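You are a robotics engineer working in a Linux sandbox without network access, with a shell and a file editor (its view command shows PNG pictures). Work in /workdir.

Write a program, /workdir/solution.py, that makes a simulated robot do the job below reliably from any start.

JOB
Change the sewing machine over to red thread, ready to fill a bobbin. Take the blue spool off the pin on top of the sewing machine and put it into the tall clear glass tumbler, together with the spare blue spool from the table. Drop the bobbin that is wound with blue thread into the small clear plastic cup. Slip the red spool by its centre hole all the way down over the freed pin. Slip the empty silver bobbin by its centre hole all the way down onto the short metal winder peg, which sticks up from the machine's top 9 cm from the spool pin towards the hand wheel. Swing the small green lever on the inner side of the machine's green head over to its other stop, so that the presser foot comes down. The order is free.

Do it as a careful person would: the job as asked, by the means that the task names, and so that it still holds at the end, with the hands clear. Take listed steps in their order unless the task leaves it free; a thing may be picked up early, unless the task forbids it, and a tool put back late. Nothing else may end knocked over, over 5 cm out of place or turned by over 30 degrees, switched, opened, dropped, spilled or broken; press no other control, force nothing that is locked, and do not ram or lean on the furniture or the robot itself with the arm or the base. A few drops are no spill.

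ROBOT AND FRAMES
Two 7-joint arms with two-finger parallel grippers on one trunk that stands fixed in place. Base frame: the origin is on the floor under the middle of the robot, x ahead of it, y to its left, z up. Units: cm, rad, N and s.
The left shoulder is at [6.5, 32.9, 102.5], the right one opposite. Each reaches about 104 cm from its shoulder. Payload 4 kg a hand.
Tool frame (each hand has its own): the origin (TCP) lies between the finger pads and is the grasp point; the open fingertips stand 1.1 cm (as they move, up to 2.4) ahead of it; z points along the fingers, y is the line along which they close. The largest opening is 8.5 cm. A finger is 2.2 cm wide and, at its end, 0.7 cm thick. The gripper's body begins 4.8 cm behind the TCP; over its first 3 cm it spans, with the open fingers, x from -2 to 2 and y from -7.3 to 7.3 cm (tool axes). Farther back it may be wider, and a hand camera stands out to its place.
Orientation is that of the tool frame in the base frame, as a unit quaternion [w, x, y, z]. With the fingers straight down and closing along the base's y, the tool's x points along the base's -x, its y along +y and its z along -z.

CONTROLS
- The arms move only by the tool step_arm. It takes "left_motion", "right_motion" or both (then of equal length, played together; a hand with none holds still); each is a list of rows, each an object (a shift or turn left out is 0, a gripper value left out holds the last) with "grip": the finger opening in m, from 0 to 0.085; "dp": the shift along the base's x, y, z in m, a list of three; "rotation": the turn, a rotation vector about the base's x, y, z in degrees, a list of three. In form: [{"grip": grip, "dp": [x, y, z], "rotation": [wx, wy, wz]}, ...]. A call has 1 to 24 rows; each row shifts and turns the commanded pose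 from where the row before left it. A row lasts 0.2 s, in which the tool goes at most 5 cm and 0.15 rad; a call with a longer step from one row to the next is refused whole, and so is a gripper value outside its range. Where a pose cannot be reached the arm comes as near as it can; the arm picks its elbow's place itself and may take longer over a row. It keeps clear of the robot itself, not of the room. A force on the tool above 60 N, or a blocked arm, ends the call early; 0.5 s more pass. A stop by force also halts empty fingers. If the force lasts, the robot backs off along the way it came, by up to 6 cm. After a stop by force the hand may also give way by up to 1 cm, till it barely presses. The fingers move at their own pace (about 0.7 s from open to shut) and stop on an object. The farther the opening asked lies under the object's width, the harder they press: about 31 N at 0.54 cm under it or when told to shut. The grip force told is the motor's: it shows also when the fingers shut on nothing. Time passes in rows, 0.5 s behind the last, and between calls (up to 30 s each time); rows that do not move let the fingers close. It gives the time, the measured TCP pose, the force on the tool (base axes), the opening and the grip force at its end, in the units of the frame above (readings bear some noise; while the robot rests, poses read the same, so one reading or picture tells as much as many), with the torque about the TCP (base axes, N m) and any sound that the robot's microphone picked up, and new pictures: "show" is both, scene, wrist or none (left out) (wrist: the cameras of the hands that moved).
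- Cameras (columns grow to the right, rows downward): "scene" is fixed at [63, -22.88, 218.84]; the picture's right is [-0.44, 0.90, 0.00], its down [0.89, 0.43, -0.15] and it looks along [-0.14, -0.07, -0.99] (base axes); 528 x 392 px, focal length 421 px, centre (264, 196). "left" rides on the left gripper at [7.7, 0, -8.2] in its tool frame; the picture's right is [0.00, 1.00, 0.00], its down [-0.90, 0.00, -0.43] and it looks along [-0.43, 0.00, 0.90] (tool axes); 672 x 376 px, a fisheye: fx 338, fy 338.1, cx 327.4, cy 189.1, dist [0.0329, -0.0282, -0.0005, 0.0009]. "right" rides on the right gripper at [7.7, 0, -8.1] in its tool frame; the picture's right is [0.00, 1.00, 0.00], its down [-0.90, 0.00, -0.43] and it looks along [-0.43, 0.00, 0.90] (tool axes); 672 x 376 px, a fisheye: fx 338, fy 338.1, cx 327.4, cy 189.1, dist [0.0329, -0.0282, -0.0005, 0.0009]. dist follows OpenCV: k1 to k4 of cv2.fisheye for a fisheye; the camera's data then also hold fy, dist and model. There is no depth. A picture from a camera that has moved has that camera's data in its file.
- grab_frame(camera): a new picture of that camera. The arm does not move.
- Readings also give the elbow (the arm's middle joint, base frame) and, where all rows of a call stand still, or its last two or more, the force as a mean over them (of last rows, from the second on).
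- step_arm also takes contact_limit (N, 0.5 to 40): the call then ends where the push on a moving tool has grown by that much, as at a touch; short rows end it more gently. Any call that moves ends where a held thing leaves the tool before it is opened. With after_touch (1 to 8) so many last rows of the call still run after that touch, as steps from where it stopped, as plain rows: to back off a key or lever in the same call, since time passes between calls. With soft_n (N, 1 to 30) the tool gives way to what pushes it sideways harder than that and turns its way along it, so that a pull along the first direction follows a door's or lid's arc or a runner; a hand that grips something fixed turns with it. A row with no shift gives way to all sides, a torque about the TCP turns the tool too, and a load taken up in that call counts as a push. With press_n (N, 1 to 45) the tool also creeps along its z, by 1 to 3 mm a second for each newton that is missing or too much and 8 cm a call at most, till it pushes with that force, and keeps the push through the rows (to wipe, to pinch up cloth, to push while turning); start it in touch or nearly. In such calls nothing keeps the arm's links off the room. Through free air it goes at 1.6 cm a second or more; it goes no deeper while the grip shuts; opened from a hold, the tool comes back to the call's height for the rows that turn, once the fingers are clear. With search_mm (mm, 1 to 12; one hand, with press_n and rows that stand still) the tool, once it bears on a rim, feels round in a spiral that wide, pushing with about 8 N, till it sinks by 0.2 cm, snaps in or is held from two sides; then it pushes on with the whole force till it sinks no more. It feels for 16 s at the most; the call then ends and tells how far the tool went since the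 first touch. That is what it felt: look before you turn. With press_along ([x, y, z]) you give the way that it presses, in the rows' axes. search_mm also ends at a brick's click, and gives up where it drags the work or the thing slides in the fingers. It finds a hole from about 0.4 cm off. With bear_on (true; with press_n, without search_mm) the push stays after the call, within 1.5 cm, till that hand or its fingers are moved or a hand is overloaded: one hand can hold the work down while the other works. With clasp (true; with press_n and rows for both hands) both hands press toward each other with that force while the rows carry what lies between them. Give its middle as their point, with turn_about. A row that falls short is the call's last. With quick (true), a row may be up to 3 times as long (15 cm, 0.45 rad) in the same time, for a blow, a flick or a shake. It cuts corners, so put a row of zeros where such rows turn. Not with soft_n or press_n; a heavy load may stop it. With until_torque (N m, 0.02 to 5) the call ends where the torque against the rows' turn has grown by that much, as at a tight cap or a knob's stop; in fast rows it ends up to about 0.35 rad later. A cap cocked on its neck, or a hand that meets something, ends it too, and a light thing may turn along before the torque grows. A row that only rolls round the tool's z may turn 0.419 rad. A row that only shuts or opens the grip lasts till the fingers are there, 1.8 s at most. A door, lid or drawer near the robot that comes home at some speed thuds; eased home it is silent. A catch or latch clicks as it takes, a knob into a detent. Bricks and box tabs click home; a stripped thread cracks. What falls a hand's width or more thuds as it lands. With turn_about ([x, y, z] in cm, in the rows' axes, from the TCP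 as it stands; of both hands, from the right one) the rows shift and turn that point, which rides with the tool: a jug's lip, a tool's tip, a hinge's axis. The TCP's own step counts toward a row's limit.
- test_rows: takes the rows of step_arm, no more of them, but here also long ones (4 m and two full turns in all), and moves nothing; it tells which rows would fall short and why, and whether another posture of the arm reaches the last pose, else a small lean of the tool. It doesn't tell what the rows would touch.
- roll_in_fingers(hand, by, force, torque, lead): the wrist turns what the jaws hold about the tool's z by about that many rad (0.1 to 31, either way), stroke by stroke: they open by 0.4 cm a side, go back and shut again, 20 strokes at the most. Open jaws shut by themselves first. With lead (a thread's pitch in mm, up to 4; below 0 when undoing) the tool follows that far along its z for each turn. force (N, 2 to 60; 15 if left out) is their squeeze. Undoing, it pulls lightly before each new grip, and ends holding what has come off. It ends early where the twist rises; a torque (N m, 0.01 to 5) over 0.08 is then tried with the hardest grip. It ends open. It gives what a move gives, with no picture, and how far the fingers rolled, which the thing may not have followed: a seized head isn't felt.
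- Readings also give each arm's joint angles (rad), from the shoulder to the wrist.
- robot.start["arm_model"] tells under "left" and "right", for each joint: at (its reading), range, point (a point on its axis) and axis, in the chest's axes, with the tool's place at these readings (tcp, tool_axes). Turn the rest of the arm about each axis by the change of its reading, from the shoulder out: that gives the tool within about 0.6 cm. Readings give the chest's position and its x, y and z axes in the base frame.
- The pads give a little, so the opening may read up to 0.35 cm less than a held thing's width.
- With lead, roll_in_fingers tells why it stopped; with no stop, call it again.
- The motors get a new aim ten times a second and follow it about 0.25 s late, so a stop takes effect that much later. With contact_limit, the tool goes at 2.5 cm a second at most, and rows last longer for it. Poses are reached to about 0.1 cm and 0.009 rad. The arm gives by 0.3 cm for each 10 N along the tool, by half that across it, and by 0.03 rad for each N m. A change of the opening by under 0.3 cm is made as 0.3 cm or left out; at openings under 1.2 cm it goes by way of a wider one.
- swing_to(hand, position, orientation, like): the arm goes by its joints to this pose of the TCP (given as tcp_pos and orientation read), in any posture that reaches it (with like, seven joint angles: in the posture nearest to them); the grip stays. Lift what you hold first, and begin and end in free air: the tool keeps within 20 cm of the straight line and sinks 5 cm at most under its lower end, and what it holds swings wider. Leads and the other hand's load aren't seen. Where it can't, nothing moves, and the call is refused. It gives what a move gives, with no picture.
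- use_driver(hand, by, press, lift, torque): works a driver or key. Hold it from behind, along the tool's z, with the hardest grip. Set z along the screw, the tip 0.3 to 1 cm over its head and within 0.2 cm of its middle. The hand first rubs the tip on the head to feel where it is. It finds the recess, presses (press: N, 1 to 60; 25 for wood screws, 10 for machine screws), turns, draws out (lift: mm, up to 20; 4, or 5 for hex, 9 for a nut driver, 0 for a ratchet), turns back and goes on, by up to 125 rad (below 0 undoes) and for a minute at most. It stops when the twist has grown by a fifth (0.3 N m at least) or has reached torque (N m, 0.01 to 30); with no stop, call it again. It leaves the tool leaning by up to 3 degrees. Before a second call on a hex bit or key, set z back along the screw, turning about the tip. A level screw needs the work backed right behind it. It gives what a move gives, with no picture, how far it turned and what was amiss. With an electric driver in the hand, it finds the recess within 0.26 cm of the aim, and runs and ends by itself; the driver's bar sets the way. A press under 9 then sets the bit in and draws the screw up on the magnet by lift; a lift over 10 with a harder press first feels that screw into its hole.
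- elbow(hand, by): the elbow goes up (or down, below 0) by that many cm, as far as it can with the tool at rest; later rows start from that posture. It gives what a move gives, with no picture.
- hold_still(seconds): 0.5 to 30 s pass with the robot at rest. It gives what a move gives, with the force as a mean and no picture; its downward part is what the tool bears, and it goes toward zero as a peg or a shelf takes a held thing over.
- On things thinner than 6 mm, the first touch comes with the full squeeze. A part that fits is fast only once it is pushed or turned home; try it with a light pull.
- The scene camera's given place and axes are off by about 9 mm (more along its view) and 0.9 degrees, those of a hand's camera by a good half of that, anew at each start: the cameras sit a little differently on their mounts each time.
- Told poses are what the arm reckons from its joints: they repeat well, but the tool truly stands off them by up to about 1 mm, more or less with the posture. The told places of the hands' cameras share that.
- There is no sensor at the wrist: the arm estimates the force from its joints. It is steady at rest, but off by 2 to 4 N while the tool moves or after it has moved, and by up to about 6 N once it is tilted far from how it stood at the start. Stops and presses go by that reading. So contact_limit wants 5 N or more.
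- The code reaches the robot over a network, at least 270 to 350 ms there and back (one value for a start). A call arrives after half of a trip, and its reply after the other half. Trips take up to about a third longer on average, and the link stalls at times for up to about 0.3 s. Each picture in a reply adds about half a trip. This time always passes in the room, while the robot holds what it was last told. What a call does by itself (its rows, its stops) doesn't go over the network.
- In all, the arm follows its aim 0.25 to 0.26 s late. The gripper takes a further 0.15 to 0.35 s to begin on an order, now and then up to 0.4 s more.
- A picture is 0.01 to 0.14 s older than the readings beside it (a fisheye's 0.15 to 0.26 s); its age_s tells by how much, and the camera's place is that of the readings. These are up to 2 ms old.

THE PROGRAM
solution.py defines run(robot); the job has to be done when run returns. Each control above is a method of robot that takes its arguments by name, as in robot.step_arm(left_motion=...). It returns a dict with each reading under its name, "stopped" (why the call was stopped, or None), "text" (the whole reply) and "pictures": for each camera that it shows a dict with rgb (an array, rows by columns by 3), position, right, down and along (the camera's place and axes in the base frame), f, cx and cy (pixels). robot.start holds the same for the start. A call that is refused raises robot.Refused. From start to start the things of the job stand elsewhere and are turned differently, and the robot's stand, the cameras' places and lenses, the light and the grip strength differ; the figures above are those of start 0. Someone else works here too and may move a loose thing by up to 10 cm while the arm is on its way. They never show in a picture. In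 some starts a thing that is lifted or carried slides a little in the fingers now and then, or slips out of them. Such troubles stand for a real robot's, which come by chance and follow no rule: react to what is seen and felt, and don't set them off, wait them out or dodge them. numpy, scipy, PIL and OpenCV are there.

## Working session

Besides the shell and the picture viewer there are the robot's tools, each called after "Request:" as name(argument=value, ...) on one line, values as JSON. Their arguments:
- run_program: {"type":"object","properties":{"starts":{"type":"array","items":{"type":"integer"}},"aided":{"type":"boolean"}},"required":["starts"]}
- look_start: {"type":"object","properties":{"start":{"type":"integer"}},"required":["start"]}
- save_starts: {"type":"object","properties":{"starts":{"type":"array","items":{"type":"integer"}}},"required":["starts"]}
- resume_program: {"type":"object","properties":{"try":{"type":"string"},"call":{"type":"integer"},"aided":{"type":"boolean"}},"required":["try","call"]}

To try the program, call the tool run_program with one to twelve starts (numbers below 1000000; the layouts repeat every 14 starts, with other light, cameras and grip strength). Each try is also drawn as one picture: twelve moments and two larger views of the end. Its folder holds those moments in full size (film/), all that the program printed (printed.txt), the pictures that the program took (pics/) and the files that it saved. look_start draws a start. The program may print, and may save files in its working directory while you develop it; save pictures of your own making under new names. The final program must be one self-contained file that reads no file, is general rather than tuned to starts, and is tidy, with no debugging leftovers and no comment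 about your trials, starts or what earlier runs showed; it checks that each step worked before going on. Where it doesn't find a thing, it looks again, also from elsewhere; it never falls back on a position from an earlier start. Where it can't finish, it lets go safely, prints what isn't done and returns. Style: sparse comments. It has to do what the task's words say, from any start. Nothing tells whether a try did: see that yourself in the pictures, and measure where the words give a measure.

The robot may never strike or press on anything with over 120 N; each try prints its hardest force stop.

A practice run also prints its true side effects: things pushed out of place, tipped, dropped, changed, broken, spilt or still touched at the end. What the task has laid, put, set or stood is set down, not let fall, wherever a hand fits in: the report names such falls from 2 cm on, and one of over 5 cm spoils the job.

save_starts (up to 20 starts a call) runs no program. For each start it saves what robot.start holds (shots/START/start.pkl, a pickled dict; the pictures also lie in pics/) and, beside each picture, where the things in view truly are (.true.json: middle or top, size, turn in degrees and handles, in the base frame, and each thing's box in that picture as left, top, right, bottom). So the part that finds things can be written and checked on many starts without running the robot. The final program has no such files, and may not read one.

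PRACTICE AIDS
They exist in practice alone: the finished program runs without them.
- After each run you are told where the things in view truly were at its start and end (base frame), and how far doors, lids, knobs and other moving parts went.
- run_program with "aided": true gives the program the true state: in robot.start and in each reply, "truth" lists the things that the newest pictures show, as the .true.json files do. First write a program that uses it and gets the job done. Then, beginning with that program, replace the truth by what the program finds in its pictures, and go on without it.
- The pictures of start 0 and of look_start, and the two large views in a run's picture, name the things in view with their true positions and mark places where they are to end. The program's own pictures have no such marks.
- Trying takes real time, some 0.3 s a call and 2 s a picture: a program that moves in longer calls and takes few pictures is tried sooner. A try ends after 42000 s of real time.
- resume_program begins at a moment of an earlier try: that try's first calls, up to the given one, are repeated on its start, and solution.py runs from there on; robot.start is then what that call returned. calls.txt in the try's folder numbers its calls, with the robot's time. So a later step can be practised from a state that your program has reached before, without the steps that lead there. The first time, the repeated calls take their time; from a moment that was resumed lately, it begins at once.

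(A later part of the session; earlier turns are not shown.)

Request:
run_program(starts=[40,41,42,43,44,45,46,47], aided=true)

```text
start 40: the program ran to its end; ended at 323 s after 197 calls; force stops 0; side effects: none; picture: runs/026_start40/film.png
truly, at the start (base frame, cm): thread spool middle [47.0, -57.0, 111.5], turned 90.0 degrees; tumbler middle [60.5, -25.3, 84.6], turned 138.0 degrees; thread spool middle [74.6, -29.0, 82.5], turned -88.0 degrees; bobbin middle [78.9, -32.8, 80.6], turned 112.0 degrees; dosing cup middle [86.8, -39.4, 82.6], turned 63.0 degrees; thread spool middle [40.7, -26.5, 82.5], turned -130.0 degrees; spool pin top [47.0, -57.0, 109.1], turned 180.0 degrees; bobbin middle [49.0, -33.7, 80.6], turned 115.0 degrees; bobbin winder top [38.5, -55.0, 109.4], turned 180.0 degrees; presser foot lever middle [59.7, -49.1, 97.7], turned to 50.0 degrees (shut 0.0, open 50.0); sewing machine hand wheel middle [29.6, -55.0, 102.5], turned to -0.0 degrees (shut 0.0, open 360.0); sewing machine plug middle [25.0, -83.7, 100.0], turned -180.0 degrees; bobbin winder spindle middle [38.5, -55.0, 109.7], turned to 0.0 degrees (shut 0.0, open 360.0); bobbin winder slider middle [41.8, -52.1, 109.8], slid to 0.0 (shut 0.0, open 2.0); sewing machine speed dial middle [37.5, -46.9, 99.0], turned to 55.0 degrees (shut 0.0, open 110.0); sewing machine cord middle [28.2, -76.4, 84.1]
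truly, at the end (base frame, cm): thread spool middle [61.2, -26.7, 83.7], turned 81.0 degrees; tumbler middle [60.5, -25.3, 84.6], turned 138.0 degrees; thread spool middle [59.8, -23.8, 83.7], turned -103.0 degrees; bobbin middle [86.7, -39.7, 81.0], turned 135.0 degrees; dosing cup middle [86.8, -39.4, 82.6], turned 63.0 degrees; thread spool middle [47.0, -57.1, 111.5], turned -136.0 degrees; spool pin top [47.0, -57.0, 109.1], turned -180.0 degrees; bobbin middle [38.5, -55.0, 110.0], turned 60.0 degrees; bobbin winder top [38.5, -55.0, 109.4], turned 159.0 degrees; presser foot lever middle [59.7, -49.2, 96.0], turned to -0.0 degrees (shut 0.0, open 50.0); sewing machine hand wheel middle [29.6, -55.0, 102.5], turned to 0.0 degrees (shut 0.0, open 360.0); sewing machine plug middle [25.0, -83.7, 100.0], turned -180.0 degrees; bobbin winder slider middle [41.8, -52.1, 109.8], slid to 0.0 (shut 0.0, open 2.0); sewing machine speed dial middle [37.5, -46.9, 99.0], turned to 55.0 degrees (shut 0.0, open 110.0); sewing machine cord middle [28.2, -76.4, 84.1]; thread spool middle [41.1, -81.6, 130.5], turned -169.0 degrees
truly, parts that move: presser foot lever turns from 0 (shut) to 50 (open) degrees: 50 at the start, -0 to 50 on the way, -0 at the end; sewing machine hand wheel turns from 0 (shut) to 360 (open) degrees: -0 at the start, -0 to -0 on the way, 0 at the end; bobbin winder spindle turns from 0 (shut) to 360 (open) degrees: 0 at the start, -21.3 to 0 on the way, -21 at the end; bobbin winder slider slides from 0 (shut) to 20 (open) mm: 0 at the start, 0 to 0 on the way, 0 at the end; sewing machine speed dial turns from 0 (shut) to 110 (open) degrees: 55 at the start, 55 to 55 on the way, 55 at the end; sewing machine power switch turns from 0 (shut) to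 50 (open) degrees: -0 at the start, -0 to -0 on the way, -0 at the end; needle drawer slides from 0 (shut) to 336 (open) mm: 0 at the start, 0 to 0 on the way, 0 at the end; sewing machine run button slides from 0 (shut) to 3 (open) mm: -0 at the start, -0 to -0 on the way, -0 at the end

start 41: the program ran to its end; ended at 378 s after 212 calls; force stops 0; side effects: none; picture: runs/026_start41/film.png
truly, at the start (base frame, cm): thread spool middle [87.7, -21.2, 111.5], turned 135.0 degrees; tumbler middle [75.9, 14.1, 84.6], turned 149.0 degrees; thread spool middle [85.5, 18.6, 82.5], turned 148.0 degrees; bobbin middle [97.6, 19.4, 80.6], turned -147.0 degrees; dosing cup middle [89.9, 27.0, 82.6], turned -93.0 degrees; thread spool middle [61.8, -2.7, 82.5], turned 63.0 degrees; spool pin top [87.7, -21.2, 109.1], turned -135.0 degrees; bobbin middle [72.8, -1.0, 80.6], turned -108.0 degrees; bobbin winder top [80.3, -25.8, 109.4], turned -135.0 degrees; presser foot lever middle [91.1, -6.6, 97.7], turned to 50.0 degrees (shut 0.0, open 50.0); sewing machine hand wheel middle [73.9, -32.1, 102.5], turned to -0.0 degrees (shut 0.0, open 360.0); thimble middle [49.5, -14.1, 81.0], turned 135.0 degrees; sewing machine speed dial middle [73.8, -20.8, 99.0], turned to 55.0 degrees (shut 0.0, open 110.0); sewing machine power switch middle [71.7, -22.9, 90.5], turned to -0.0 degrees (shut 0.0, open 50.0); bobbin winder spindle middle [80.3, -25.8, 109.7], turned to 0.0 degrees (shut 0.0, open 360.0); bobbin winder slider middle [80.5, -21.4, 109.8], slid to 0.0 (shut 0.0, open 2.0)
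truly, at the end (base frame, cm): thread spool middle [77.3, 14.6, 83.7], turned 131.0 degrees; tumbler middle [75.7, 14.1, 84.6], turned 146.0 degrees; thread spool middle [74.4, 13.9, 83.7], turned 153.0 degrees; bobbin middle [90.0, 26.3, 81.3], turned -149.0 degrees; dosing cup middle [90.0, 26.9, 82.6], turned -93.0 degrees; thread spool middle [87.7, -21.1, 111.5], turned 65.0 degrees; spool pin top [87.7, -21.2, 109.1], turned -135.0 degrees; bobbin middle [80.3, -25.8, 110.0], turned -134.0 degrees; bobbin winder top [80.3, -25.8, 109.4], turned -133.0 degrees; presser foot lever middle [91.2, -6.7, 96.0], turned to -0.0 degrees (shut 0.0, open 50.0); sewing machine hand wheel middle [73.9, -32.1, 102.5], turned to -0.0 degrees (shut 0.0, open 360.0); thimble middle [49.5, -14.1, 81.0], turned 135.0 degrees; sewing machine speed dial middle [73.8, -20.8, 99.0], turned to 55.0 degrees (shut 0.0, open 110.0); sewing machine power switch middle [71.7, -22.9, 90.5], turned to -0.0 degrees (shut 0.0, open 50.0); bobbin winder spindle middle [80.3, -25.8, 109.7], turned to 1.9 degrees (shut 0.0, open 360.0); bobbin winder slider middle [80.5, -21.4, 109.8], slid to 0.0 (shut 0.0, open 2.0)
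truly, parts that move: presser foot lever turns from 0 (shut) to 50 (open) degrees: 50 at the start, -0 to 50 on the way, -0 at the end; sewing machine hand wheel turns from 0 (shut) to 360 (open) degrees: -0 at the start, -0 to -0 on the way, -0 at the end; sewing machine speed dial turns from 0 (shut) to 110 (open) degrees: 55 at the start, 55 to 55 on the way, 55 at the end; sewing machine power switch turns from 0 (shut) to 50 (open) degrees: -0 at the start, -0 to -0 on the way, -0 at the end; bobbin winder spindle turns from 0 (shut) to 360 (open) degrees: 0 at the start, 0 to 2 on the way, 1.9 at the end; bobbin winder slider slides from 0 (shut) to 20 (open) mm: 0 at the start, 0 to 0 on the way, 0 at the end; sewing machine run button slides from 0 (shut) to 3 (open) mm: -0 at the start, -0 to -0 on the way, -0 at the end; bobbin cover slides from 0 (shut) to 36 (open) mm: 0 at the start, 0 to 0 on the way, 0 at the end

start 42: the program ran to its end; ended at 94 s after 44 calls; force stops 0; side effects: none; picture: runs/026_start42/film.png
truly, at the start (base frame, cm): thread spool middle [52.0, -52.0, 111.5], turned 90.0 degrees; tumbler middle [88.9, -18.0, 84.6], turned 84.0 degrees; thread spool middle [78.2, -22.9, 82.5], turned -9.0 degrees; bobbin middle [85.1, -26.9, 80.6], turned -78.0 degrees; dosing cup middle [93.6, -37.4, 82.6], turned -104.0 degrees; thread spool middle [46.3, -19.3, 82.5], turned 103.0 degrees; spool pin top [52.0, -52.0, 109.1], turned 180.0 degrees; bobbin middle [57.9, -20.8, 80.6], turned 95.0 degrees; bobbin winder top [43.5, -50.0, 109.4], turned 180.0 degrees; presser foot lever middle [64.7, -44.1, 97.7], turned to 50.0 degrees (shut 0.0, open 50.0); sewing machine plug middle [30.0, -78.7, 100.0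], turned -180.0 degrees; sewing machine hand wheel middle [34.6, -50.0, 102.5], turned to -0.0 degrees (shut 0.0, open 360.0); bobbin winder spindle middle [43.5, -50.0, 109.7], turned to 0.0 degrees (shut 0.0, open 360.0); sewing machine cord middle [33.2, -71.4, 84.1]; bobbin winder slider middle [46.8, -47.1, 109.8], slid to 0.0 (shut 0.0, open 2.0); thread spool middle [46.1, -76.6, 130.5], turned -169.0 degrees
truly, at the end (base frame, cm): thread spool middle [52.0, -52.0, 111.5], turned 90.0 degrees; tumbler middle [88.9, -18.0, 84.6], turned 84.0 degrees; thread spool middle [78.2, -22.9, 82.5], turned -9.0 degrees; bobbin middle [85.1, -26.9, 80.6], turned -78.0 degrees; dosing cup middle [93.6, -37.4, 82.6], turned -104.0 degrees; thread spool middle [46.3, -19.3, 82.5], turned 103.0 degrees; spool pin top [52.0, -52.0, 109.1], turned 180.0 degrees; bobbin middle [57.9, -20.8, 80.6], turned 95.0 degrees; bobbin winder top [43.5, -50.0, 109.4], turned 180.0 degrees; presser foot lever middle [64.7, -44.1, 97.7], turned to 50.0 degrees (shut 0.0, open 50.0); sewing machine plug middle [30.0, -78.7, 100.0], turned -180.0 degrees; sewing machine hand wheel middle [34.6, -50.0, 102.5], turned to -0.0 degrees (shut 0.0, open 360.0); bobbin winder spindle middle [43.5, -50.0, 109.7], turned to 0.0 degrees (shut 0.0, open 360.0); sewing machine cord middle [33.2, -71.4, 84.1]; bobbin winder slider middle [46.8, -47.1, 109.8], slid to 0.0 (shut 0.0, open 2.0); thread spool middle [46.1, -76.6, 130.5], turned -169.0 degrees
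truly, parts that move: presser foot lever turns from 0 (shut) to 50 (open) degrees: 50 at the start, 50 to 50 on the way, 50 at the end; sewing machine hand wheel turns from 0 (shut) to 360 (open) degrees: -0 at the start, -0 to -0 on the way, -0 at the end; bobbin winder spindle turns from 0 (shut) to 360 (open) degrees: 0 at the start, 0 to 0 on the way, 0 at the end; bobbin winder slider slides from 0 (shut) to 20 (open) mm: 0 at the start, 0 to 0 on the way, 0 at the end; sewing machine speed dial turns from 0 (shut) to 110 (open) degrees: 55 at the start, 55 to 55 on the way, 55 at the end; sewing machine run button slides from 0 (shut) to 3 (open) mm: -0 at the start, -0 to -0 on the way, -0 at the end
Not done: spare blue spool into the tumbler
Not done: blue spool from the pin into the tumbler
Not done: red spool onto the pin
Not done: empty bobbin onto the winder peg
Not done: blue bobbin into the cup
Not done: presser foot down

start 43: the program ran to its end; ended at 335 s after 191 calls; force stops 0; side effects: none; picture: runs/026_start43/film.png
truly, at the start (base frame, cm): thread spool middle [80.6, -42.4, 111.5], turned 135.0 degrees; tumbler middle [64.6, -8.3, 84.6], turned 132.0 degrees; thread spool middle [78.8, -4.8, 82.5], turned 161.0 degrees; bobbin middle [88.4, -3.5, 80.6], turned 135.0 degrees; dosing cup middle [84.5, 3.5, 82.6], turned 65.0 degrees; thread spool middle [54.7, -18.6, 82.5], turned -88.0 degrees; spool pin top [80.6, -42.4, 109.1], turned -135.0 degrees; bobbin middle [61.6, -15.8, 80.6], turned -40.0 degrees; bobbin winder top [73.2, -47.0, 109.4], turned -135.0 degrees; presser foot lever middle [84.0, -27.8, 97.7], turned to 50.0 degrees (shut 0.0, open 50.0); thimble middle [42.4, -35.4, 81.0], turned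 135.0 degrees; sewing machine speed dial middle [66.7, -42.0, 99.0], turned to 55.0 degrees (shut 0.0, open 110.0); sewing machine power switch middle [64.6, -44.1, 90.5], turned to -0.0 degrees (shut 0.0, open 50.0); sewing machine hand wheel middle [66.9, -53.3, 102.5], turned to -0.0 degrees (shut 0.0, open 360.0); bobbin winder slider middle [73.5, -42.6, 109.8], slid to 0.0 (shut 0.0, open 2.0); bobbin winder spindle middle [73.2, -47.0, 109.7], turned to 0.0 degrees (shut 0.0, open 360.0)
truly, at the end (base frame, cm): thread spool middle [65.1, -6.8, 83.7], turned -162.0 degrees; tumbler middle [64.6, -8.3, 84.6], turned 132.0 degrees; thread spool middle [63.9, -9.7, 83.7], turned -158.0 degrees; bobbin middle [84.4, 4.1, 81.0], turned 139.0 degrees; dosing cup middle [84.5, 3.5, 82.6], turned 65.0 degrees; thread spool middle [80.6, -42.4, 111.5], turned -160.0 degrees; spool pin top [80.6, -42.4, 109.1], turned -135.0 degrees; bobbin middle [73.2, -47.0, 110.0], turned -89.0 degrees; bobbin winder top [73.2, -47.0, 109.4], turned -144.0 degrees; presser foot lever middle [84.1, -27.9, 96.0], turned to -0.0 degrees (shut 0.0, open 50.0); thimble middle [42.4, -35.4, 81.0], turned 135.0 degrees; sewing machine speed dial middle [66.7, -42.0, 99.0], turned to 55.0 degrees (shut 0.0, open 110.0); sewing machine power switch middle [64.6, -44.1, 90.5], turned to -0.0 degrees (shut 0.0, open 50.0); sewing machine hand wheel middle [66.9, -53.3, 102.5], turned to -0.0 degrees (shut 0.0, open 360.0); bobbin winder slider middle [73.5, -42.6, 109.8], slid to 0.0 (shut 0.0, open 2.0)
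truly, parts that move: presser foot lever turns from 0 (shut) to 50 (open) degrees: 50 at the start, -0 to 50 on the way, -0 at the end; sewing machine speed dial turns from 0 (shut) to 110 (open) degrees: 55 at the start, 55 to 55 on the way, 55 at the end; sewing machine power switch turns from 0 (shut) to 50 (open) degrees: -0 at the start, -0 to -0 on the way, -0 at the end; sewing machine hand wheel turns from 0 (shut) to 360 (open) degrees: -0 at the start, -0 to -0 on the way, -0 at the end; bobbin winder slider slides from 0 (shut) to 20 (open) mm: 0 at the start, 0 to 0 on the way, 0 at the end; bobbin winder spindle turns from 0 (shut) to 360 (open) degrees: 0 at the start, -11.7 to 13.3 on the way, -9.4 at the end; sewing machine run button slides from 0 (shut) to 3 (open) mm: -0 at the start, -0 to -0 on the way, -0 at the end; bobbin cover slides from 0 (shut) to 36 (open) mm: 0 at the start, 0 to 0 on the way, 0 at the end

start 44: the program ran to its end; ended at 438 s after 230 calls; force stops 0; side effects: none; picture: runs/026_start44/film.png
truly, at the start (base frame, cm): thread spool middle [66.5, -63.6, 111.5], turned 135.0 degrees; tumbler middle [54.7, -28.3, 84.6], turned -110.0 degrees; thread spool middle [65.9, -23.1, 82.5], turned -90.0 degrees; bobbin middle [70.3, -25.0, 80.6], turned -138.0 degrees; dosing cup middle [75.4, -14.3, 82.6], turned 58.0 degrees; thread spool middle [40.0, -40.8, 82.5], turned -164.0 degrees; spool pin top [66.5, -63.6, 109.1], turned -135.0 degrees; bobbin middle [43.5, -35.4, 80.6], turned -166.0 degrees; bobbin winder top [59.0, -68.2, 109.4], turned -135.0 degrees; presser foot lever middle [69.9, -49.1, 97.7], turned to 50.0 degrees (shut 0.0, open 50.0); thimble middle [28.3, -56.6,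 81.0], turned 135.0 degrees; sewing machine hand wheel middle [52.7, -74.6, 102.5], turned to -0.0 degrees (shut 0.0, open 360.0); sewing machine speed dial middle [52.6, -63.2, 99.0], turned to 55.0 degrees (shut 0.0, open 110.0); sewing machine power switch middle [50.5, -65.3, 90.5], turned to -0.0 degrees (shut 0.0, open 50.0); bobbin winder spindle middle [59.0, -68.2, 109.7], turned to 0.0 degrees (shut 0.0, open 360.0); bobbin winder slider middle [59.3, -63.9, 109.8], slid to 0.0 (shut 0.0, open 2.0)
truly, at the end (base frame, cm): thread spool middle [55.0, -29.8, 83.7], turned 85.0 degrees; tumbler middle [54.7, -28.3, 84.6], turned -110.0 degrees; thread spool middle [54.3, -26.7, 83.7], turned -115.0 degrees; bobbin middle [75.3, -14.7, 81.0], turned -120.0 degrees; dosing cup middle [75.4, -14.3, 82.6], turned 58.0 degrees; thread spool middle [66.5, -63.6, 111.5], turned -134.0 degrees; spool pin top [66.5, -63.6, 109.1], turned -135.0 degrees; bobbin middle [59.1, -68.2, 110.0], turned -166.0 degrees; bobbin winder top [59.0, -68.2, 109.4], turned -136.0 degrees; presser foot lever middle [70.0, -49.1, 96.0], turned to -0.0 degrees (shut 0.0, open 50.0); thimble middle [28.3, -56.6, 81.0], turned 135.0 degrees; sewing machine hand wheel middle [52.7, -74.6, 102.5], turned to -0.0 degrees (shut 0.0, open 360.0); sewing machine speed dial middle [52.6, -63.2, 99.0], turned to 55.0 degrees (shut 0.0, open 110.0); sewing machine power switch middle [50.5, -65.3, 90.5], turned to -0.0 degrees (shut 0.0, open 50.0); bobbin winder slider middle [59.3, -63.9, 109.8], slid to 0.0 (shut 0.0, open 2.0)
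truly, parts that move: presser foot lever turns from 0 (shut) to 50 (open) degrees: 50 at the start, -0 to 50 on the way, -0 at the end; sewing machine hand wheel turns from 0 (shut) to 360 (open) degrees: -0 at the start, -0 to -0 on the way, -0 at the end; sewing machine speed dial turns from 0 (shut) to 110 (open) degrees: 55 at the start, 55 to 55 on the way, 55 at the end; sewing machine power switch turns from 0 (shut) to 50 (open) degrees: -0 at the start, -0 to -0 on the way, -0 at the end; bobbin winder spindle turns from 0 (shut) to 360 (open) degrees: 0 at the start, -1 to 0 on the way, -1 at the end; bobbin winder slider slides from 0 (shut) to 20 (open) mm: 0 at the start, 0 to 0 on the way, 0 at the end; sewing machine run button slides from 0 (shut) to 3 (open) mm: -0 at the start, -0 to -0 on the way, -0 at the end; bobbin cover slides from 0 (shut) to 36 (open) mm: 0 at the start, 0 to 0 on the way, 0 at the end

start 45: the program ran to its end; ended at 351 s after 212 calls; force stops 0; side effects: none; picture: runs/026_start45/film.png
truly, at the start (base frame, cm): thread spool middle [27.0, -87.0, 111.5], turned 90.0 degrees; tumbler middle [39.8, -59.8, 84.6], turned -176.0 degrees; thread spool middle [56.9, -56.0, 82.5], turned -73.0 degrees; bobbin middle [63.3, -66.1, 80.6], turned 96.0 degrees; dosing cup middle [65.4, -59.0, 82.6], turned 169.0 degrees; thread spool middle [19.8, -51.7, 82.5], turned 80.0 degrees; spool pin top [27.0, -87.0, 109.1], turned 180.0 degrees; bobbin middle [36.2, -52.8, 80.6], turned -55.0 degrees; bobbin winder top [18.5, -85.0, 109.4], turned 180.0 degrees; presser foot lever middle [39.7, -79.1, 97.7], turned to 50.0 degrees (shut 0.0, open 50.0); sewing machine speed dial middle [17.5, -76.9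, 99.0], turned to 55.0 degrees (shut 0.0, open 110.0); sewing machine hand wheel middle [9.6, -85.0, 102.5], turned to -0.0 degrees (shut 0.0, open 360.0); bobbin winder slider middle [21.8, -82.1, 109.8], slid to 0.0 (shut 0.0, open 2.0); bobbin winder spindle middle [18.5, -85.0, 109.7], turned to 0.0 degrees (shut 0.0, open 360.0); sewing machine power switch middle [14.5, -76.9, 90.5], turned to -0.0 degrees (shut 0.0, open 50.0); thimble middle [5.0, -55.0, 81.0], turned 90.0 degrees
truly, at the end (base frame, cm): thread spool middle [39.4, -61.3, 83.7], turned 60.0 degrees; tumbler middle [39.8, -59.8, 84.6], turned -176.0 degrees; thread spool middle [40.2, -58.3, 83.7], turned -102.0 degrees; bobbin middle [65.5, -58.7, 81.0], turned 138.0 degrees; dosing cup middle [65.4, -59.0, 82.6], turned 169.0 degrees; thread spool middle [27.1, -87.0, 111.5], turned 82.0 degrees; spool pin top [27.0, -87.0, 109.1], turned -180.0 degrees; bobbin middle [18.5, -85.0, 110.0], turned -60.0 degrees; bobbin winder top [18.5, -85.0, 109.4], turned 176.0 degrees; presser foot lever middle [39.7, -79.2, 96.0], turned to -0.0 degrees (shut 0.0, open 50.0); sewing machine speed dial middle [17.5, -76.9, 99.0], turned to 55.0 degrees (shut 0.0, open 110.0); sewing machine hand wheel middle [9.6, -85.0, 102.5], turned to 0.0 degrees (shut 0.0, open 360.0); bobbin winder slider middle [21.8, -82.1, 109.8], slid to 0.0 (shut 0.0, open 2.0); bobbin winder spindle middle [18.5, -85.0, 109.7], turned to -3.9 degrees (shut 0.0, open 360.0); sewing machine power switch middle [14.5, -76.9, 90.5], turned to -0.0 degrees (shut 0.0, open 50.0); thimble middle [5.0, -55.0, 81.0], turned 90.0 degrees
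truly, parts that move: presser foot lever turns from 0 (shut) to 50 (open) degrees: 50 at the start, -0 to 50 on the way, -0 at the end; sewing machine speed dial turns from 0 (shut) to 110 (open) degrees: 55 at the start, 55 to 55 on the way, 55 at the end; sewing machine hand wheel turns from 0 (shut) to 360 (open) degrees: -0 at the start, -0 to -0 on the way, 0 at the end; bobbin winder slider slides from 0 (shut) to 20 (open) mm: 0 at the start, 0 to 0 on the way, 0 at the end; bobbin winder spindle turns from 0 (shut) to 360 (open) degrees: 0 at the start, -4.1 to 2.4 on the way, -3.9 at the end; sewing machine power switch turns from 0 (shut) to 50 (open) degrees: -0 at the start, -0 to -0 on the way, -0 at the end; sewing machine run button slides from 0 (shut) to 3 (open) mm: -0 at the start, -0 to -0 on the way, -0 at the end; bobbin cover slides from 0 (shut) to 36 (open) mm: 0 at the start, 0 to 0 on the way, 0 at the end

start 46: the program ran to its end; ended at 334 s after 195 calls; force stops 0; side effects: none; picture: runs/026_start46/film.png
truly, at the start (base frame, cm): thread spool middle [47.0, -57.0, 111.5], turned 90.0 degrees; tumbler middle [63.7, -22.8, 84.6], turned 169.0 degrees; thread spool middle [72.0, -24.5, 82.5], turned 80.0 degrees; bobbin middle [83.9, -26.7, 80.6], turned -144.0 degrees; dosing cup middle [88.2, -43.0, 82.6], turned -64.0 degrees; thread spool middle [44.2, -22.6, 82.5], turned -134.0 degrees; spool pin top [47.0, -57.0, 109.1], turned 180.0 degrees; bobbin middle [50.0, -29.4, 80.6], turned 167.0 degrees; bobbin winder top [38.5, -55.0, 109.4], turned 180.0 degrees; presser foot lever middle [59.7, -49.1, 97.7], turned to 50.0 degrees (shut 0.0, open 50.0); sewing machine hand wheel middle [29.6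, -55.0, 102.5], turned to -0.0 degrees (shut 0.0, open 360.0); sewing machine plug middle [25.0, -83.7, 100.0], turned -180.0 degrees; bobbin winder spindle middle [38.5, -55.0, 109.7], turned to 0.0 degrees (shut 0.0, open 360.0); bobbin winder slider middle [41.8, -52.1, 109.8], slid to 0.0 (shut 0.0, open 2.0); sewing machine speed dial middle [37.5, -46.9, 99.0], turned to 55.0 degrees (shut 0.0, open 110.0); sewing machine cord middle [28.2, -76.4, 84.1]
truly, at the end (base frame, cm): thread spool middle [65.3, -23.1, 83.7], turned 130.0 degrees; tumbler middle [63.7, -22.8, 84.6], turned 170.0 degrees; thread spool middle [62.2, -22.4, 83.7], turned 86.0 degrees; bobbin middle [88.5, -42.8, 81.0], turned -146.0 degrees; dosing cup middle [88.2, -43.0, 82.6], turned -64.0 degrees; thread spool middle [47.0, -57.0, 111.5], turned -134.0 degrees; spool pin top [47.0, -57.0, 109.1], turned -180.0 degrees; bobbin middle [38.5, -55.0, 110.0], turned 120.0 degrees; bobbin winder top [38.5, -55.0, 109.4], turned 180.0 degrees; presser foot lever middle [59.7, -49.2, 96.0], turned to -0.0 degrees (shut 0.0, open 50.0); sewing machine hand wheel middle [29.6, -55.0, 102.5], turned to -0.0 degrees (shut 0.0, open 360.0); sewing machine plug middle [25.0, -83.7, 100.0], turned -180.0 degrees; bobbin winder slider middle [41.8, -52.1, 109.8], slid to 0.0 (shut 0.0, open 2.0); sewing machine speed dial middle [37.5, -46.9, 99.0], turned to 55.0 degrees (shut 0.0, open 110.0); sewing machine cord middle [28.2, -76.4, 84.1]; thread spool middle [41.1, -81.6, 130.5], turned -169.0 degrees
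truly, parts that move: presser foot lever turns from 0 (shut) to 50 (open) degrees: 50 at the start, -0 to 50 on the way, -0 at the end; sewing machine hand wheel turns from 0 (shut) to 360 (open) degrees: -0 at the start, -0 to -0 on the way, -0 at the end; bobbin winder spindle turns from 0 (shut) to 360 (open) degrees: 0 at the start, -0.5 to 0.5 on the way, -0.4 at the end; bobbin winder slider slides from 0 (shut) to 20 (open) mm: 0 at the start, 0 to 0 on the way, 0 at the end; sewing machine speed dial turns from 0 (shut) to 110 (open) degrees: 55 at the start, 55 to 55 on the way, 55 at the end; sewing machine run button slides from 0 (shut) to 3 (open) mm: -0 at the start, -0 to -0 on the way, -0 at the end; sewing machine power switch turns from 0 (shut) to 50 (open) degrees: -0 at the start, -0 to -0 on the way, -0 at the end; needle drawer slides from 0 (shut) to 336 (open) mm: 0 at the start, 0 to 0 on the way, 0 at the end

start 47: the program ran to its end; ended at 383 s after 216 calls; force stops 0; side effects: none; picture: runs/026_start47/film.png
truly, at the start (base frame, cm): thread spool middle [73.5, -56.6, 111.5], turned 135.0 degrees; tumbler middle [69.7, -11.7, 84.6], turned 48.0 degrees; thread spool middle [72.6, -19.3, 82.5], turned -156.0 degrees; bobbin middle [79.7, -16.2, 80.6], turned -67.0 degrees; dosing cup middle [80.4, -7.4, 82.6], turned -106.0 degrees; thread spool middle [52.8, -36.8, 82.5], turned -9.0 degrees; spool pin top [73.5, -56.6, 109.1], turned -135.0 degrees; bobbin middle [56.9, -28.5, 80.6], turned 72.0 degrees; bobbin winder top [66.1, -61.2, 109.4], turned -135.0 degrees; presser foot lever middle [76.9, -42.0, 97.7], turned to 50.0 degrees (shut 0.0, open 50.0); sewing machine speed dial middle [59.6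, -56.1, 99.0], turned to 55.0 degrees (shut 0.0, open 110.0); thimble middle [35.4, -49.5, 81.0], turned 135.0 degrees; bobbin winder slider middle [66.4, -56.8, 109.8], slid to 0.0 (shut 0.0, open 2.0); sewing machine power switch middle [57.6, -58.3, 90.5], turned to -0.0 degrees (shut 0.0, open 50.0); bobbin winder spindle middle [66.1, -61.2, 109.7], turned to 0.0 degrees (shut 0.0, open 360.0); sewing machine hand wheel middle [59.8, -67.5, 102.5], turned to -0.0 degrees (shut 0.0, open 360.0)
truly, at the end (base frame, cm): thread spool middle [70.1, -10.1, 83.7], turned -134.0 degrees; tumbler middle [69.7, -11.6, 84.6], turned 47.0 degrees; thread spool middle [69.3, -12.9, 83.7], turned -166.0 degrees; bobbin middle [79.6, -7.6, 81.3], turned 125.0 degrees; dosing cup middle [80.4, -7.4, 82.6], turned -106.0 degrees; thread spool middle [73.5, -56.5, 111.5], turned -58.0 degrees; spool pin top [73.5, -56.6, 109.1], turned -135.0 degrees; bobbin middle [66.1, -61.2, 110.0], turned 16.0 degrees; bobbin winder top [66.1, -61.2, 109.4], turned -141.0 degrees; presser foot lever middle [77.0, -42.1, 96.0], turned to -0.0 degrees (shut 0.0, open 50.0); sewing machine speed dial middle [59.6, -56.1, 99.0], turned to 55.0 degrees (shut 0.0, open 110.0); thimble middle [35.4, -49.5, 81.0], turned 135.0 degrees; bobbin winder slider middle [66.4, -56.8, 109.8], slid to 0.0 (shut 0.0, open 2.0); sewing machine power switch middle [57.6, -58.3, 90.5], turned to -0.0 degrees (shut 0.0, open 50.0); sewing machine hand wheel middle [59.8, -67.5, 102.5], turned to 0.0 degrees (shut 0.0, open 360.0)
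truly, parts that move: presser foot lever turns from 0 (shut) to 50 (open) degrees: 50 at the start, -0 to 50 on the way, -0 at the end; sewing machine speed dial turns from 0 (shut) to 110 (open) degrees: 55 at the start, 55 to 55 on the way, 55 at the end; bobbin winder slider slides from 0 (shut) to 20 (open) mm: 0 at the start, 0 to 0 on the way, 0 at the end; sewing machine power switch turns from 0 (shut) to 50 (open) degrees: -0 at the start, -0 to -0 on the way, -0 at the end; bobbin winder spindle turns from 0 (shut) to 360 (open) degrees: 0 at the start, -5.8 to 0.6 on the way, -5.8 at the end; sewing machine hand wheel turns from 0 (shut) to 360 (open) degrees: -0 at the start, -0 to -0 on the way, 0 at the end; sewing machine run button slides from 0 (shut) to 3 (open) mm: -0 at the start, -0 to -0 on the way, -0 at the end; bobbin cover slides from 0 (shut) to 36 (open) mm: 0 at the start, 0 to 0 on the way, 0 at the end
```

```bash
cd /workdir; ls runs | tail -20; cat runs/026_start42/trace.txt | head -80; cat runs/026_start42/printed.txt
```

```text
021_start18
021_start20
021_start24
021_start26
021_start27
022_start28
023_start28
024_start31
025_start29
025_start32
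025_start34
025_start38
026_start40
026_start41
026_start42
026_start43
026_start44
026_start45
026_start46
026_start47
survey t 0.0
    reach right az -42 q [-0.05 -0.17 -0.2   1.36  0.47  1.54 -0.85] cpu0.2
    reach right az -87 q [ 0.87  0.54  1.16  0.8   0.26  1.94 -1.26] cpu0.1
    reach right az -27 q [ 0.91 -0.4   0.46  1.46  0.69  1.6  -0.8 ] cpu0.1
    reach right az -72 q [ 1.08  0.27  1.13  1.01  0.38  1.8  -1.17] cpu0.1
Trouble: the spool pin and the winder are not in view
recover t 20.2
survey t 23.5
    park right cpu0.0
    reach right az -42 q [ 0.08 -0.17 -0.1   1.36  0.51  1.56 -0.88] cpu0.2
    reach right az -87 q [ 0.87  0.54  1.17  0.8   0.26  1.94 -1.26] cpu0.1
    reach right az -27 q [ 0.91 -0.39  0.45  1.46  0.69  1.6  -0.8 ] cpu0.1
    reach right az -72 q [ 1.07  0.27  1.11  1.01  0.39  1.8  -1.17] cpu0.1
Trouble: the spool pin and the winder are not in view
recover t 51.0
survey t 53.7
    park right cpu0.0
    reach right az -42 q [-0.04 -0.17 -0.19  1.36  0.48  1.54 -0.85] cpu0.2
    reach right az -87 q [ 0.88  0.54  1.16  0.8   0.26  1.94 -1.27] cpu0.1
    reach right az -27 q [ 0.91 -0.39  0.46  1.45  0.69  1.6  -0.79] cpu0.1
    reach right az -72 q [ 1.08  0.27  1.13  1.02  0.39  1.8  -1.17] cpu0.1
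Trouble: the spool pin and the winder are not in view
recover t 82.2
    park right cpu0.0
Not done: spare blue spool into the tumbler
Not done: blue spool from the pin into the tumbler
Not done: red spool onto the pin
Not done: empty bobbin onto the winder peg
Not done: blue bobbin into the cup
Not done: presser foot down
mounts [[0. 0. 0. 0. 0. 0.]
 [0. 0. 0. 0. 0. 0.]] end t 93.6
Not done: spare blue spool into the tumbler
Not done: blue spool from the pin into the tumbler
Not done: red spool onto the pin
Not done: empty bobbin onto the winder peg
Not done: blue bobbin into the cup
Not done: presser foot down
```

```bash
cd /workdir/dev; wc -l parts/*; cat mk.sh; cat parts/00_head parts/10_pic 2>/dev/null || cat parts/00_head* parts/10_pic*
```

```text
   114 parts/00_head.py
    57 parts/10_pic.py
   228 parts/20_kin.py
   294 parts/25_see.py
   150 parts/27_eyes.py
   338 parts/30_arm.py
   594 parts/40_job.py
   109 parts/90_dev.py
    57 parts/base.py
    26 parts/ex1.py
    17 parts/t_ex.py
   306 parts/t_job.py
    35 parts/t_lie.py
    23 parts/t_slip.py
    30 parts/t_tray.py
  2378 total
#!/bin/bash
cd /workdir/dev/parts
cat 00_head.py 10_pic.py 20_kin.py 25_see.py 27_eyes.py 30_arm.py 40_job.py > /workdir/solution.py
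for extra in "$@"; do cat $extra.py >> /workdir/solution.py; done
cd /workdir; python3 -c "import ast,sys;exec(compile(open('solution.py').read(),'s','exec'),{'__name__':'__main__'})" && wc -l solution.py
"""Change the sewing machine over to red thread. Lengths are in cm, angles in rad.

Places are given in the base frame, or in the machine frame: its origin is on the floor under the
spool pin, x runs toward the green head, y toward the operator and z up.
"""
from contextlib import suppress
from dataclasses import dataclass, field, replace
from functools import partial
from itertools import product

import cv2
import numpy as np
from scipy import ndimage
from scipy.optimize import least_squares
from scipy.spatial.transform import Rotation

rad = np.radians
UP = np.array([0.0, 0.0, 1.0])
AZIMUTHS = rad(np.arange(0, 360, 15))
CAMERA_PLACE = np.array([7.7, 0, -8.2])

TABLE_Z, TRAVEL_Z = 80.0, 90.0
TABLE_AREA = (-27, 62, 5, 41)
LEVELS = [(TABLE_Z, (-27, 62, -26, 41)), (87.5, (-16, 35, -7, 20)), (109.0, (-15, 23, -4, 9))]
OUT_OF_THE_WAY = [(-16, 20, 82), (6, 10, 89), (4, 2, 111), (42, 6, 82), (4, -16, 82)]
TABLE_BOX = (-28, 125, -28, 40, 60, TABLE_Z)
MACHINE_BOXES = {
    'bed': (-16, 23.5, -6.5, 10.5, 80, 87.5),
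    'tray': (8, 34, -7, 19, 86.4, 87.5),
    'front leg': (31.7, 33.3, 16.8, 18.4, 80, 87),
    'back leg': (31.7, 33.3, -6.4, -4.8, 80, 87),
    'column': (-16, -3.5, -5.5, 9.7, 80, 108.6),
    'arm': (-14, 22, -3, 7.3, 101, 109),
    'head': (13.6, 23, -3.5, 8.4, 95, 108.6),
    'wheel': (-19, -16, -2.7, 6.7, 97.8, 107.2),
    'controls': (-13.5, -7, 9, 12.3, 88.5, 101.5),
    'button': (17.5, 20.5, 8, 9.8, 97, 100),
    'slider': (-6, -4.4, 4.2, 5.8, 109, 110.5),
    'post': (-11.5, -10.5, 1.5, 2.5, 109, 110.3),
    'guide': (16, 17.3, -0.6, 0.6, 109, 110.6),
    'lever': (12, 13.1, 5.5, 11.3, 94, 99.4),
    'pin': (-0.3, 0.3, -0.3, 0.3, 109, 113.5),
    'peg': (-8.8, -8.2, 1.7, 2.3, 109, 111.3),
}
ROOM_BOXES = [TABLE_BOX, (-200, 200, -60, -27, 0, 300), (-20, 200, -60, -21, 124, 300),
              (-26, -14, -28, -5, 80, 105), (72, 125, -28, 40, 80, 125)]
ROBOT_BOXES = [(-11, 16, -47, 47, 0, 75), (-10, -2, -4, 4, 0, 250)]
TRAY_FRONT, TRAY_EDGE, TRAY_UNDERSIDE = 19.0, 87.0, 86.5
PIN_FOOT, PIN_TOP = np.array([0, 0, 109.1]), 113.5
PEG_FOOT, PEG_TOP = np.array([-8.5, 2, 109.4]), 111.25
SLIDER_TOP = np.array([-5.2, 4.9, 110.4])
LEVER_PIVOT, LEVER_LENGTH, LEVER_RADIUS = np.array([12.55, 6, 97]), 5.25, 0.45
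LEVER_UP, LEVER_DOWN = rad(20.5), rad(-29.5)


@dataclass(frozen=True)
class Kind:
    """A round thing. Reels have a hole and a core between two flanges; a vessel's rim shows dark or bright."""
    name: str
    radius: float
    height: float
    least_fit: float
    hole: float = 0.0
    core: float = 0.0
    flange: float = 0.0
    rim: float = 0.0
    rim_shade: int = 0


RED_SPOOL = Kind('red spool', 1.55, 5.0, 0.5, hole=0.38, core=1.36, flange=0.2)
BLUE_SPOOL = replace(RED_SPOOL, name='blue spool')
BLUE_BOBBIN = Kind('blue bobbin', 1.05, 1.15, 0.5, hole=0.32, core=0.9, flange=0.1)
EMPTY_BOBBIN = replace(BLUE_BOBBIN, name='empty bobbin', core=0.42)
TUMBLER = Kind('tumbler', 4.0, 9.2, 0.4, rim=3.82, rim_shade=-1)
CUP = Kind('cup', 3.0, 5.2, 0.5, rim=2.9, rim_shade=1)
FELT = Kind('spool pin', 1.75, 0.1, 0.5)
WINDER = Kind('winder peg', 0.85, 0.4, 0.4, flange=0.4)
TUMBLER_FLOOR, TUMBLER_INSIDE = 81.2, ([81.5, 89.2], [3.17, 3.63])
FIRST_LEAN = rad(8)


class Trouble(Exception):
    """A step did not work."""


class NoWay(Trouble):
    """No clear way leads there."""


def unit(v):
    return v / (np.linalg.norm(v, axis=-1, keepdims=True) + 1e-12)


def heading(azimuth):
    return np.array([np.cos(azimuth), np.sin(azimuth), 0.0])


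def azimuth_of(v):
    return np.arctan2(v[1], v[0])


def turn(vector):
    return Rotation.from_rotvec(vector).as_matrix()


def turn_between(a, b):
    return Rotation.from_matrix(b @ np.swapaxes(a, -1, -2)).as_rotvec()


def tool_axes(azimuth, tilt):
    """Fingers tilted from straight down toward the azimuth, with the camera on top."""
    x = np.cos(tilt) * heading(azimuth) + np.sin(tilt) * UP
    z = np.sin(tilt) * heading(azimuth) - np.cos(tilt) * UP
    return np.column_stack([x, np.cross(z, x), z])


# ---------------------------------------------------------------- pictures

class Picture:
    """A camera's picture; mount is the shift and turn by which its told pose is off."""

    def __init__(self, data, mount=np.zeros(6), arm=None):
        self.rgb = data['rgb'].astype(np.float32)
        self.hand, self.load, self.world = arm and (*arm.pose, arm.opening), arm and arm.load, arm and arm.world
        axes = Rotation.from_matrix(np.column_stack([data[k] for k in ('right', 'down', 'along')])).as_matrix()
        self.told = np.array(data['position']), axes
        self.position, self.axes = data['position'] + axes @ mount[:3], axes @ turn(mount[3:])
        self.focal = np.array([data['f'], data.get('fy', data['f'])])
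        self.middle = np.array([data['cx'], data['cy']])
        self.angles = np.linspace(0, 1.4, 1401)
        self.spread = np.tan(self.angles)
        if data.get('model') == 'fisheye':
            self.spread = self.angles * np.polyval([*data['dist'][::-1], 1], self.angles ** 2)

    def distance(self, points):
        return np.linalg.norm(points - self.position, axis=-1)

    def project(self, points):
        local = (points - self.position) @ self.axes
        off = np.hypot(local[..., :1], local[..., 1:2]) + 1e-9
        spread = np.interp(np.arctan2(off, local[..., 2:]), self.angles, self.spread)
        return self.middle + self.focal * local[..., :2] * spread / off

    def frames(self, points):
        pixels = self.project(points)
        return np.all((pixels > 2) & (pixels < np.array(self.rgb.shape[1::-1]) - 3), -1)

    def shows(self, points):
        """Which points lie in the frame and not behind the tray, the camera's own fingers or what they hold."""
        p, r, opening = self.hand
        y, tip = opening / 2, finger_reach(opening)
        fingers = [(-1.1, 1.1, y, y + 0.8, tip - 4, tip), (-0.8, 0.8, y, y + 1.5, tip - 4, tip - 0.6),
                   (-1.9, 1.9, y - 0.2, y + 3.2, -9, tip - 3.6), (-2, 2, 0, 7.3, -9, -4.4)]
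        lengths = np.arange(3, 19, 0.15)
        local = (self.position + unit(points - self.position)[..., None, :] * lengths[:, None] - p) @ r
        blocked = self.load.gap(local) < 0.1 if self.load else False
        local[..., 1] = np.abs(local[..., 1])
        blocked |= box_gap(local, fingers) < 0.06
        blocked = (blocked & (lengths < self.distance(points)[..., None] - 0.1)).any(-1)
        share = (TRAY_UNDERSIDE - points[..., 2]) / (self.position[2] - points[..., 2])
        blocked |= (share > 0) & (share < 1) & (self.world.off_tray(points + share[..., None] * (self.position - points)) == 0)
        return self.frames(points) & ~blocked

    def sample(self, pixels):
        flat = pixels.astype(np.float32).reshape(-1, pixels.shape[-2], 2)
        found = cv2.remap(self.rgb, flat, None, cv2.INTER_LINEAR, borderMode=cv2.BORDER_REPLICATE)
        return found.reshape(*pixels.shape[:-1], 3)

    def colours(self, points):
        """Logarithms of red, green and blue, so that their differences do not depend on the light."""
        return np.log(self.sample(self.project(points)) + 6)
```

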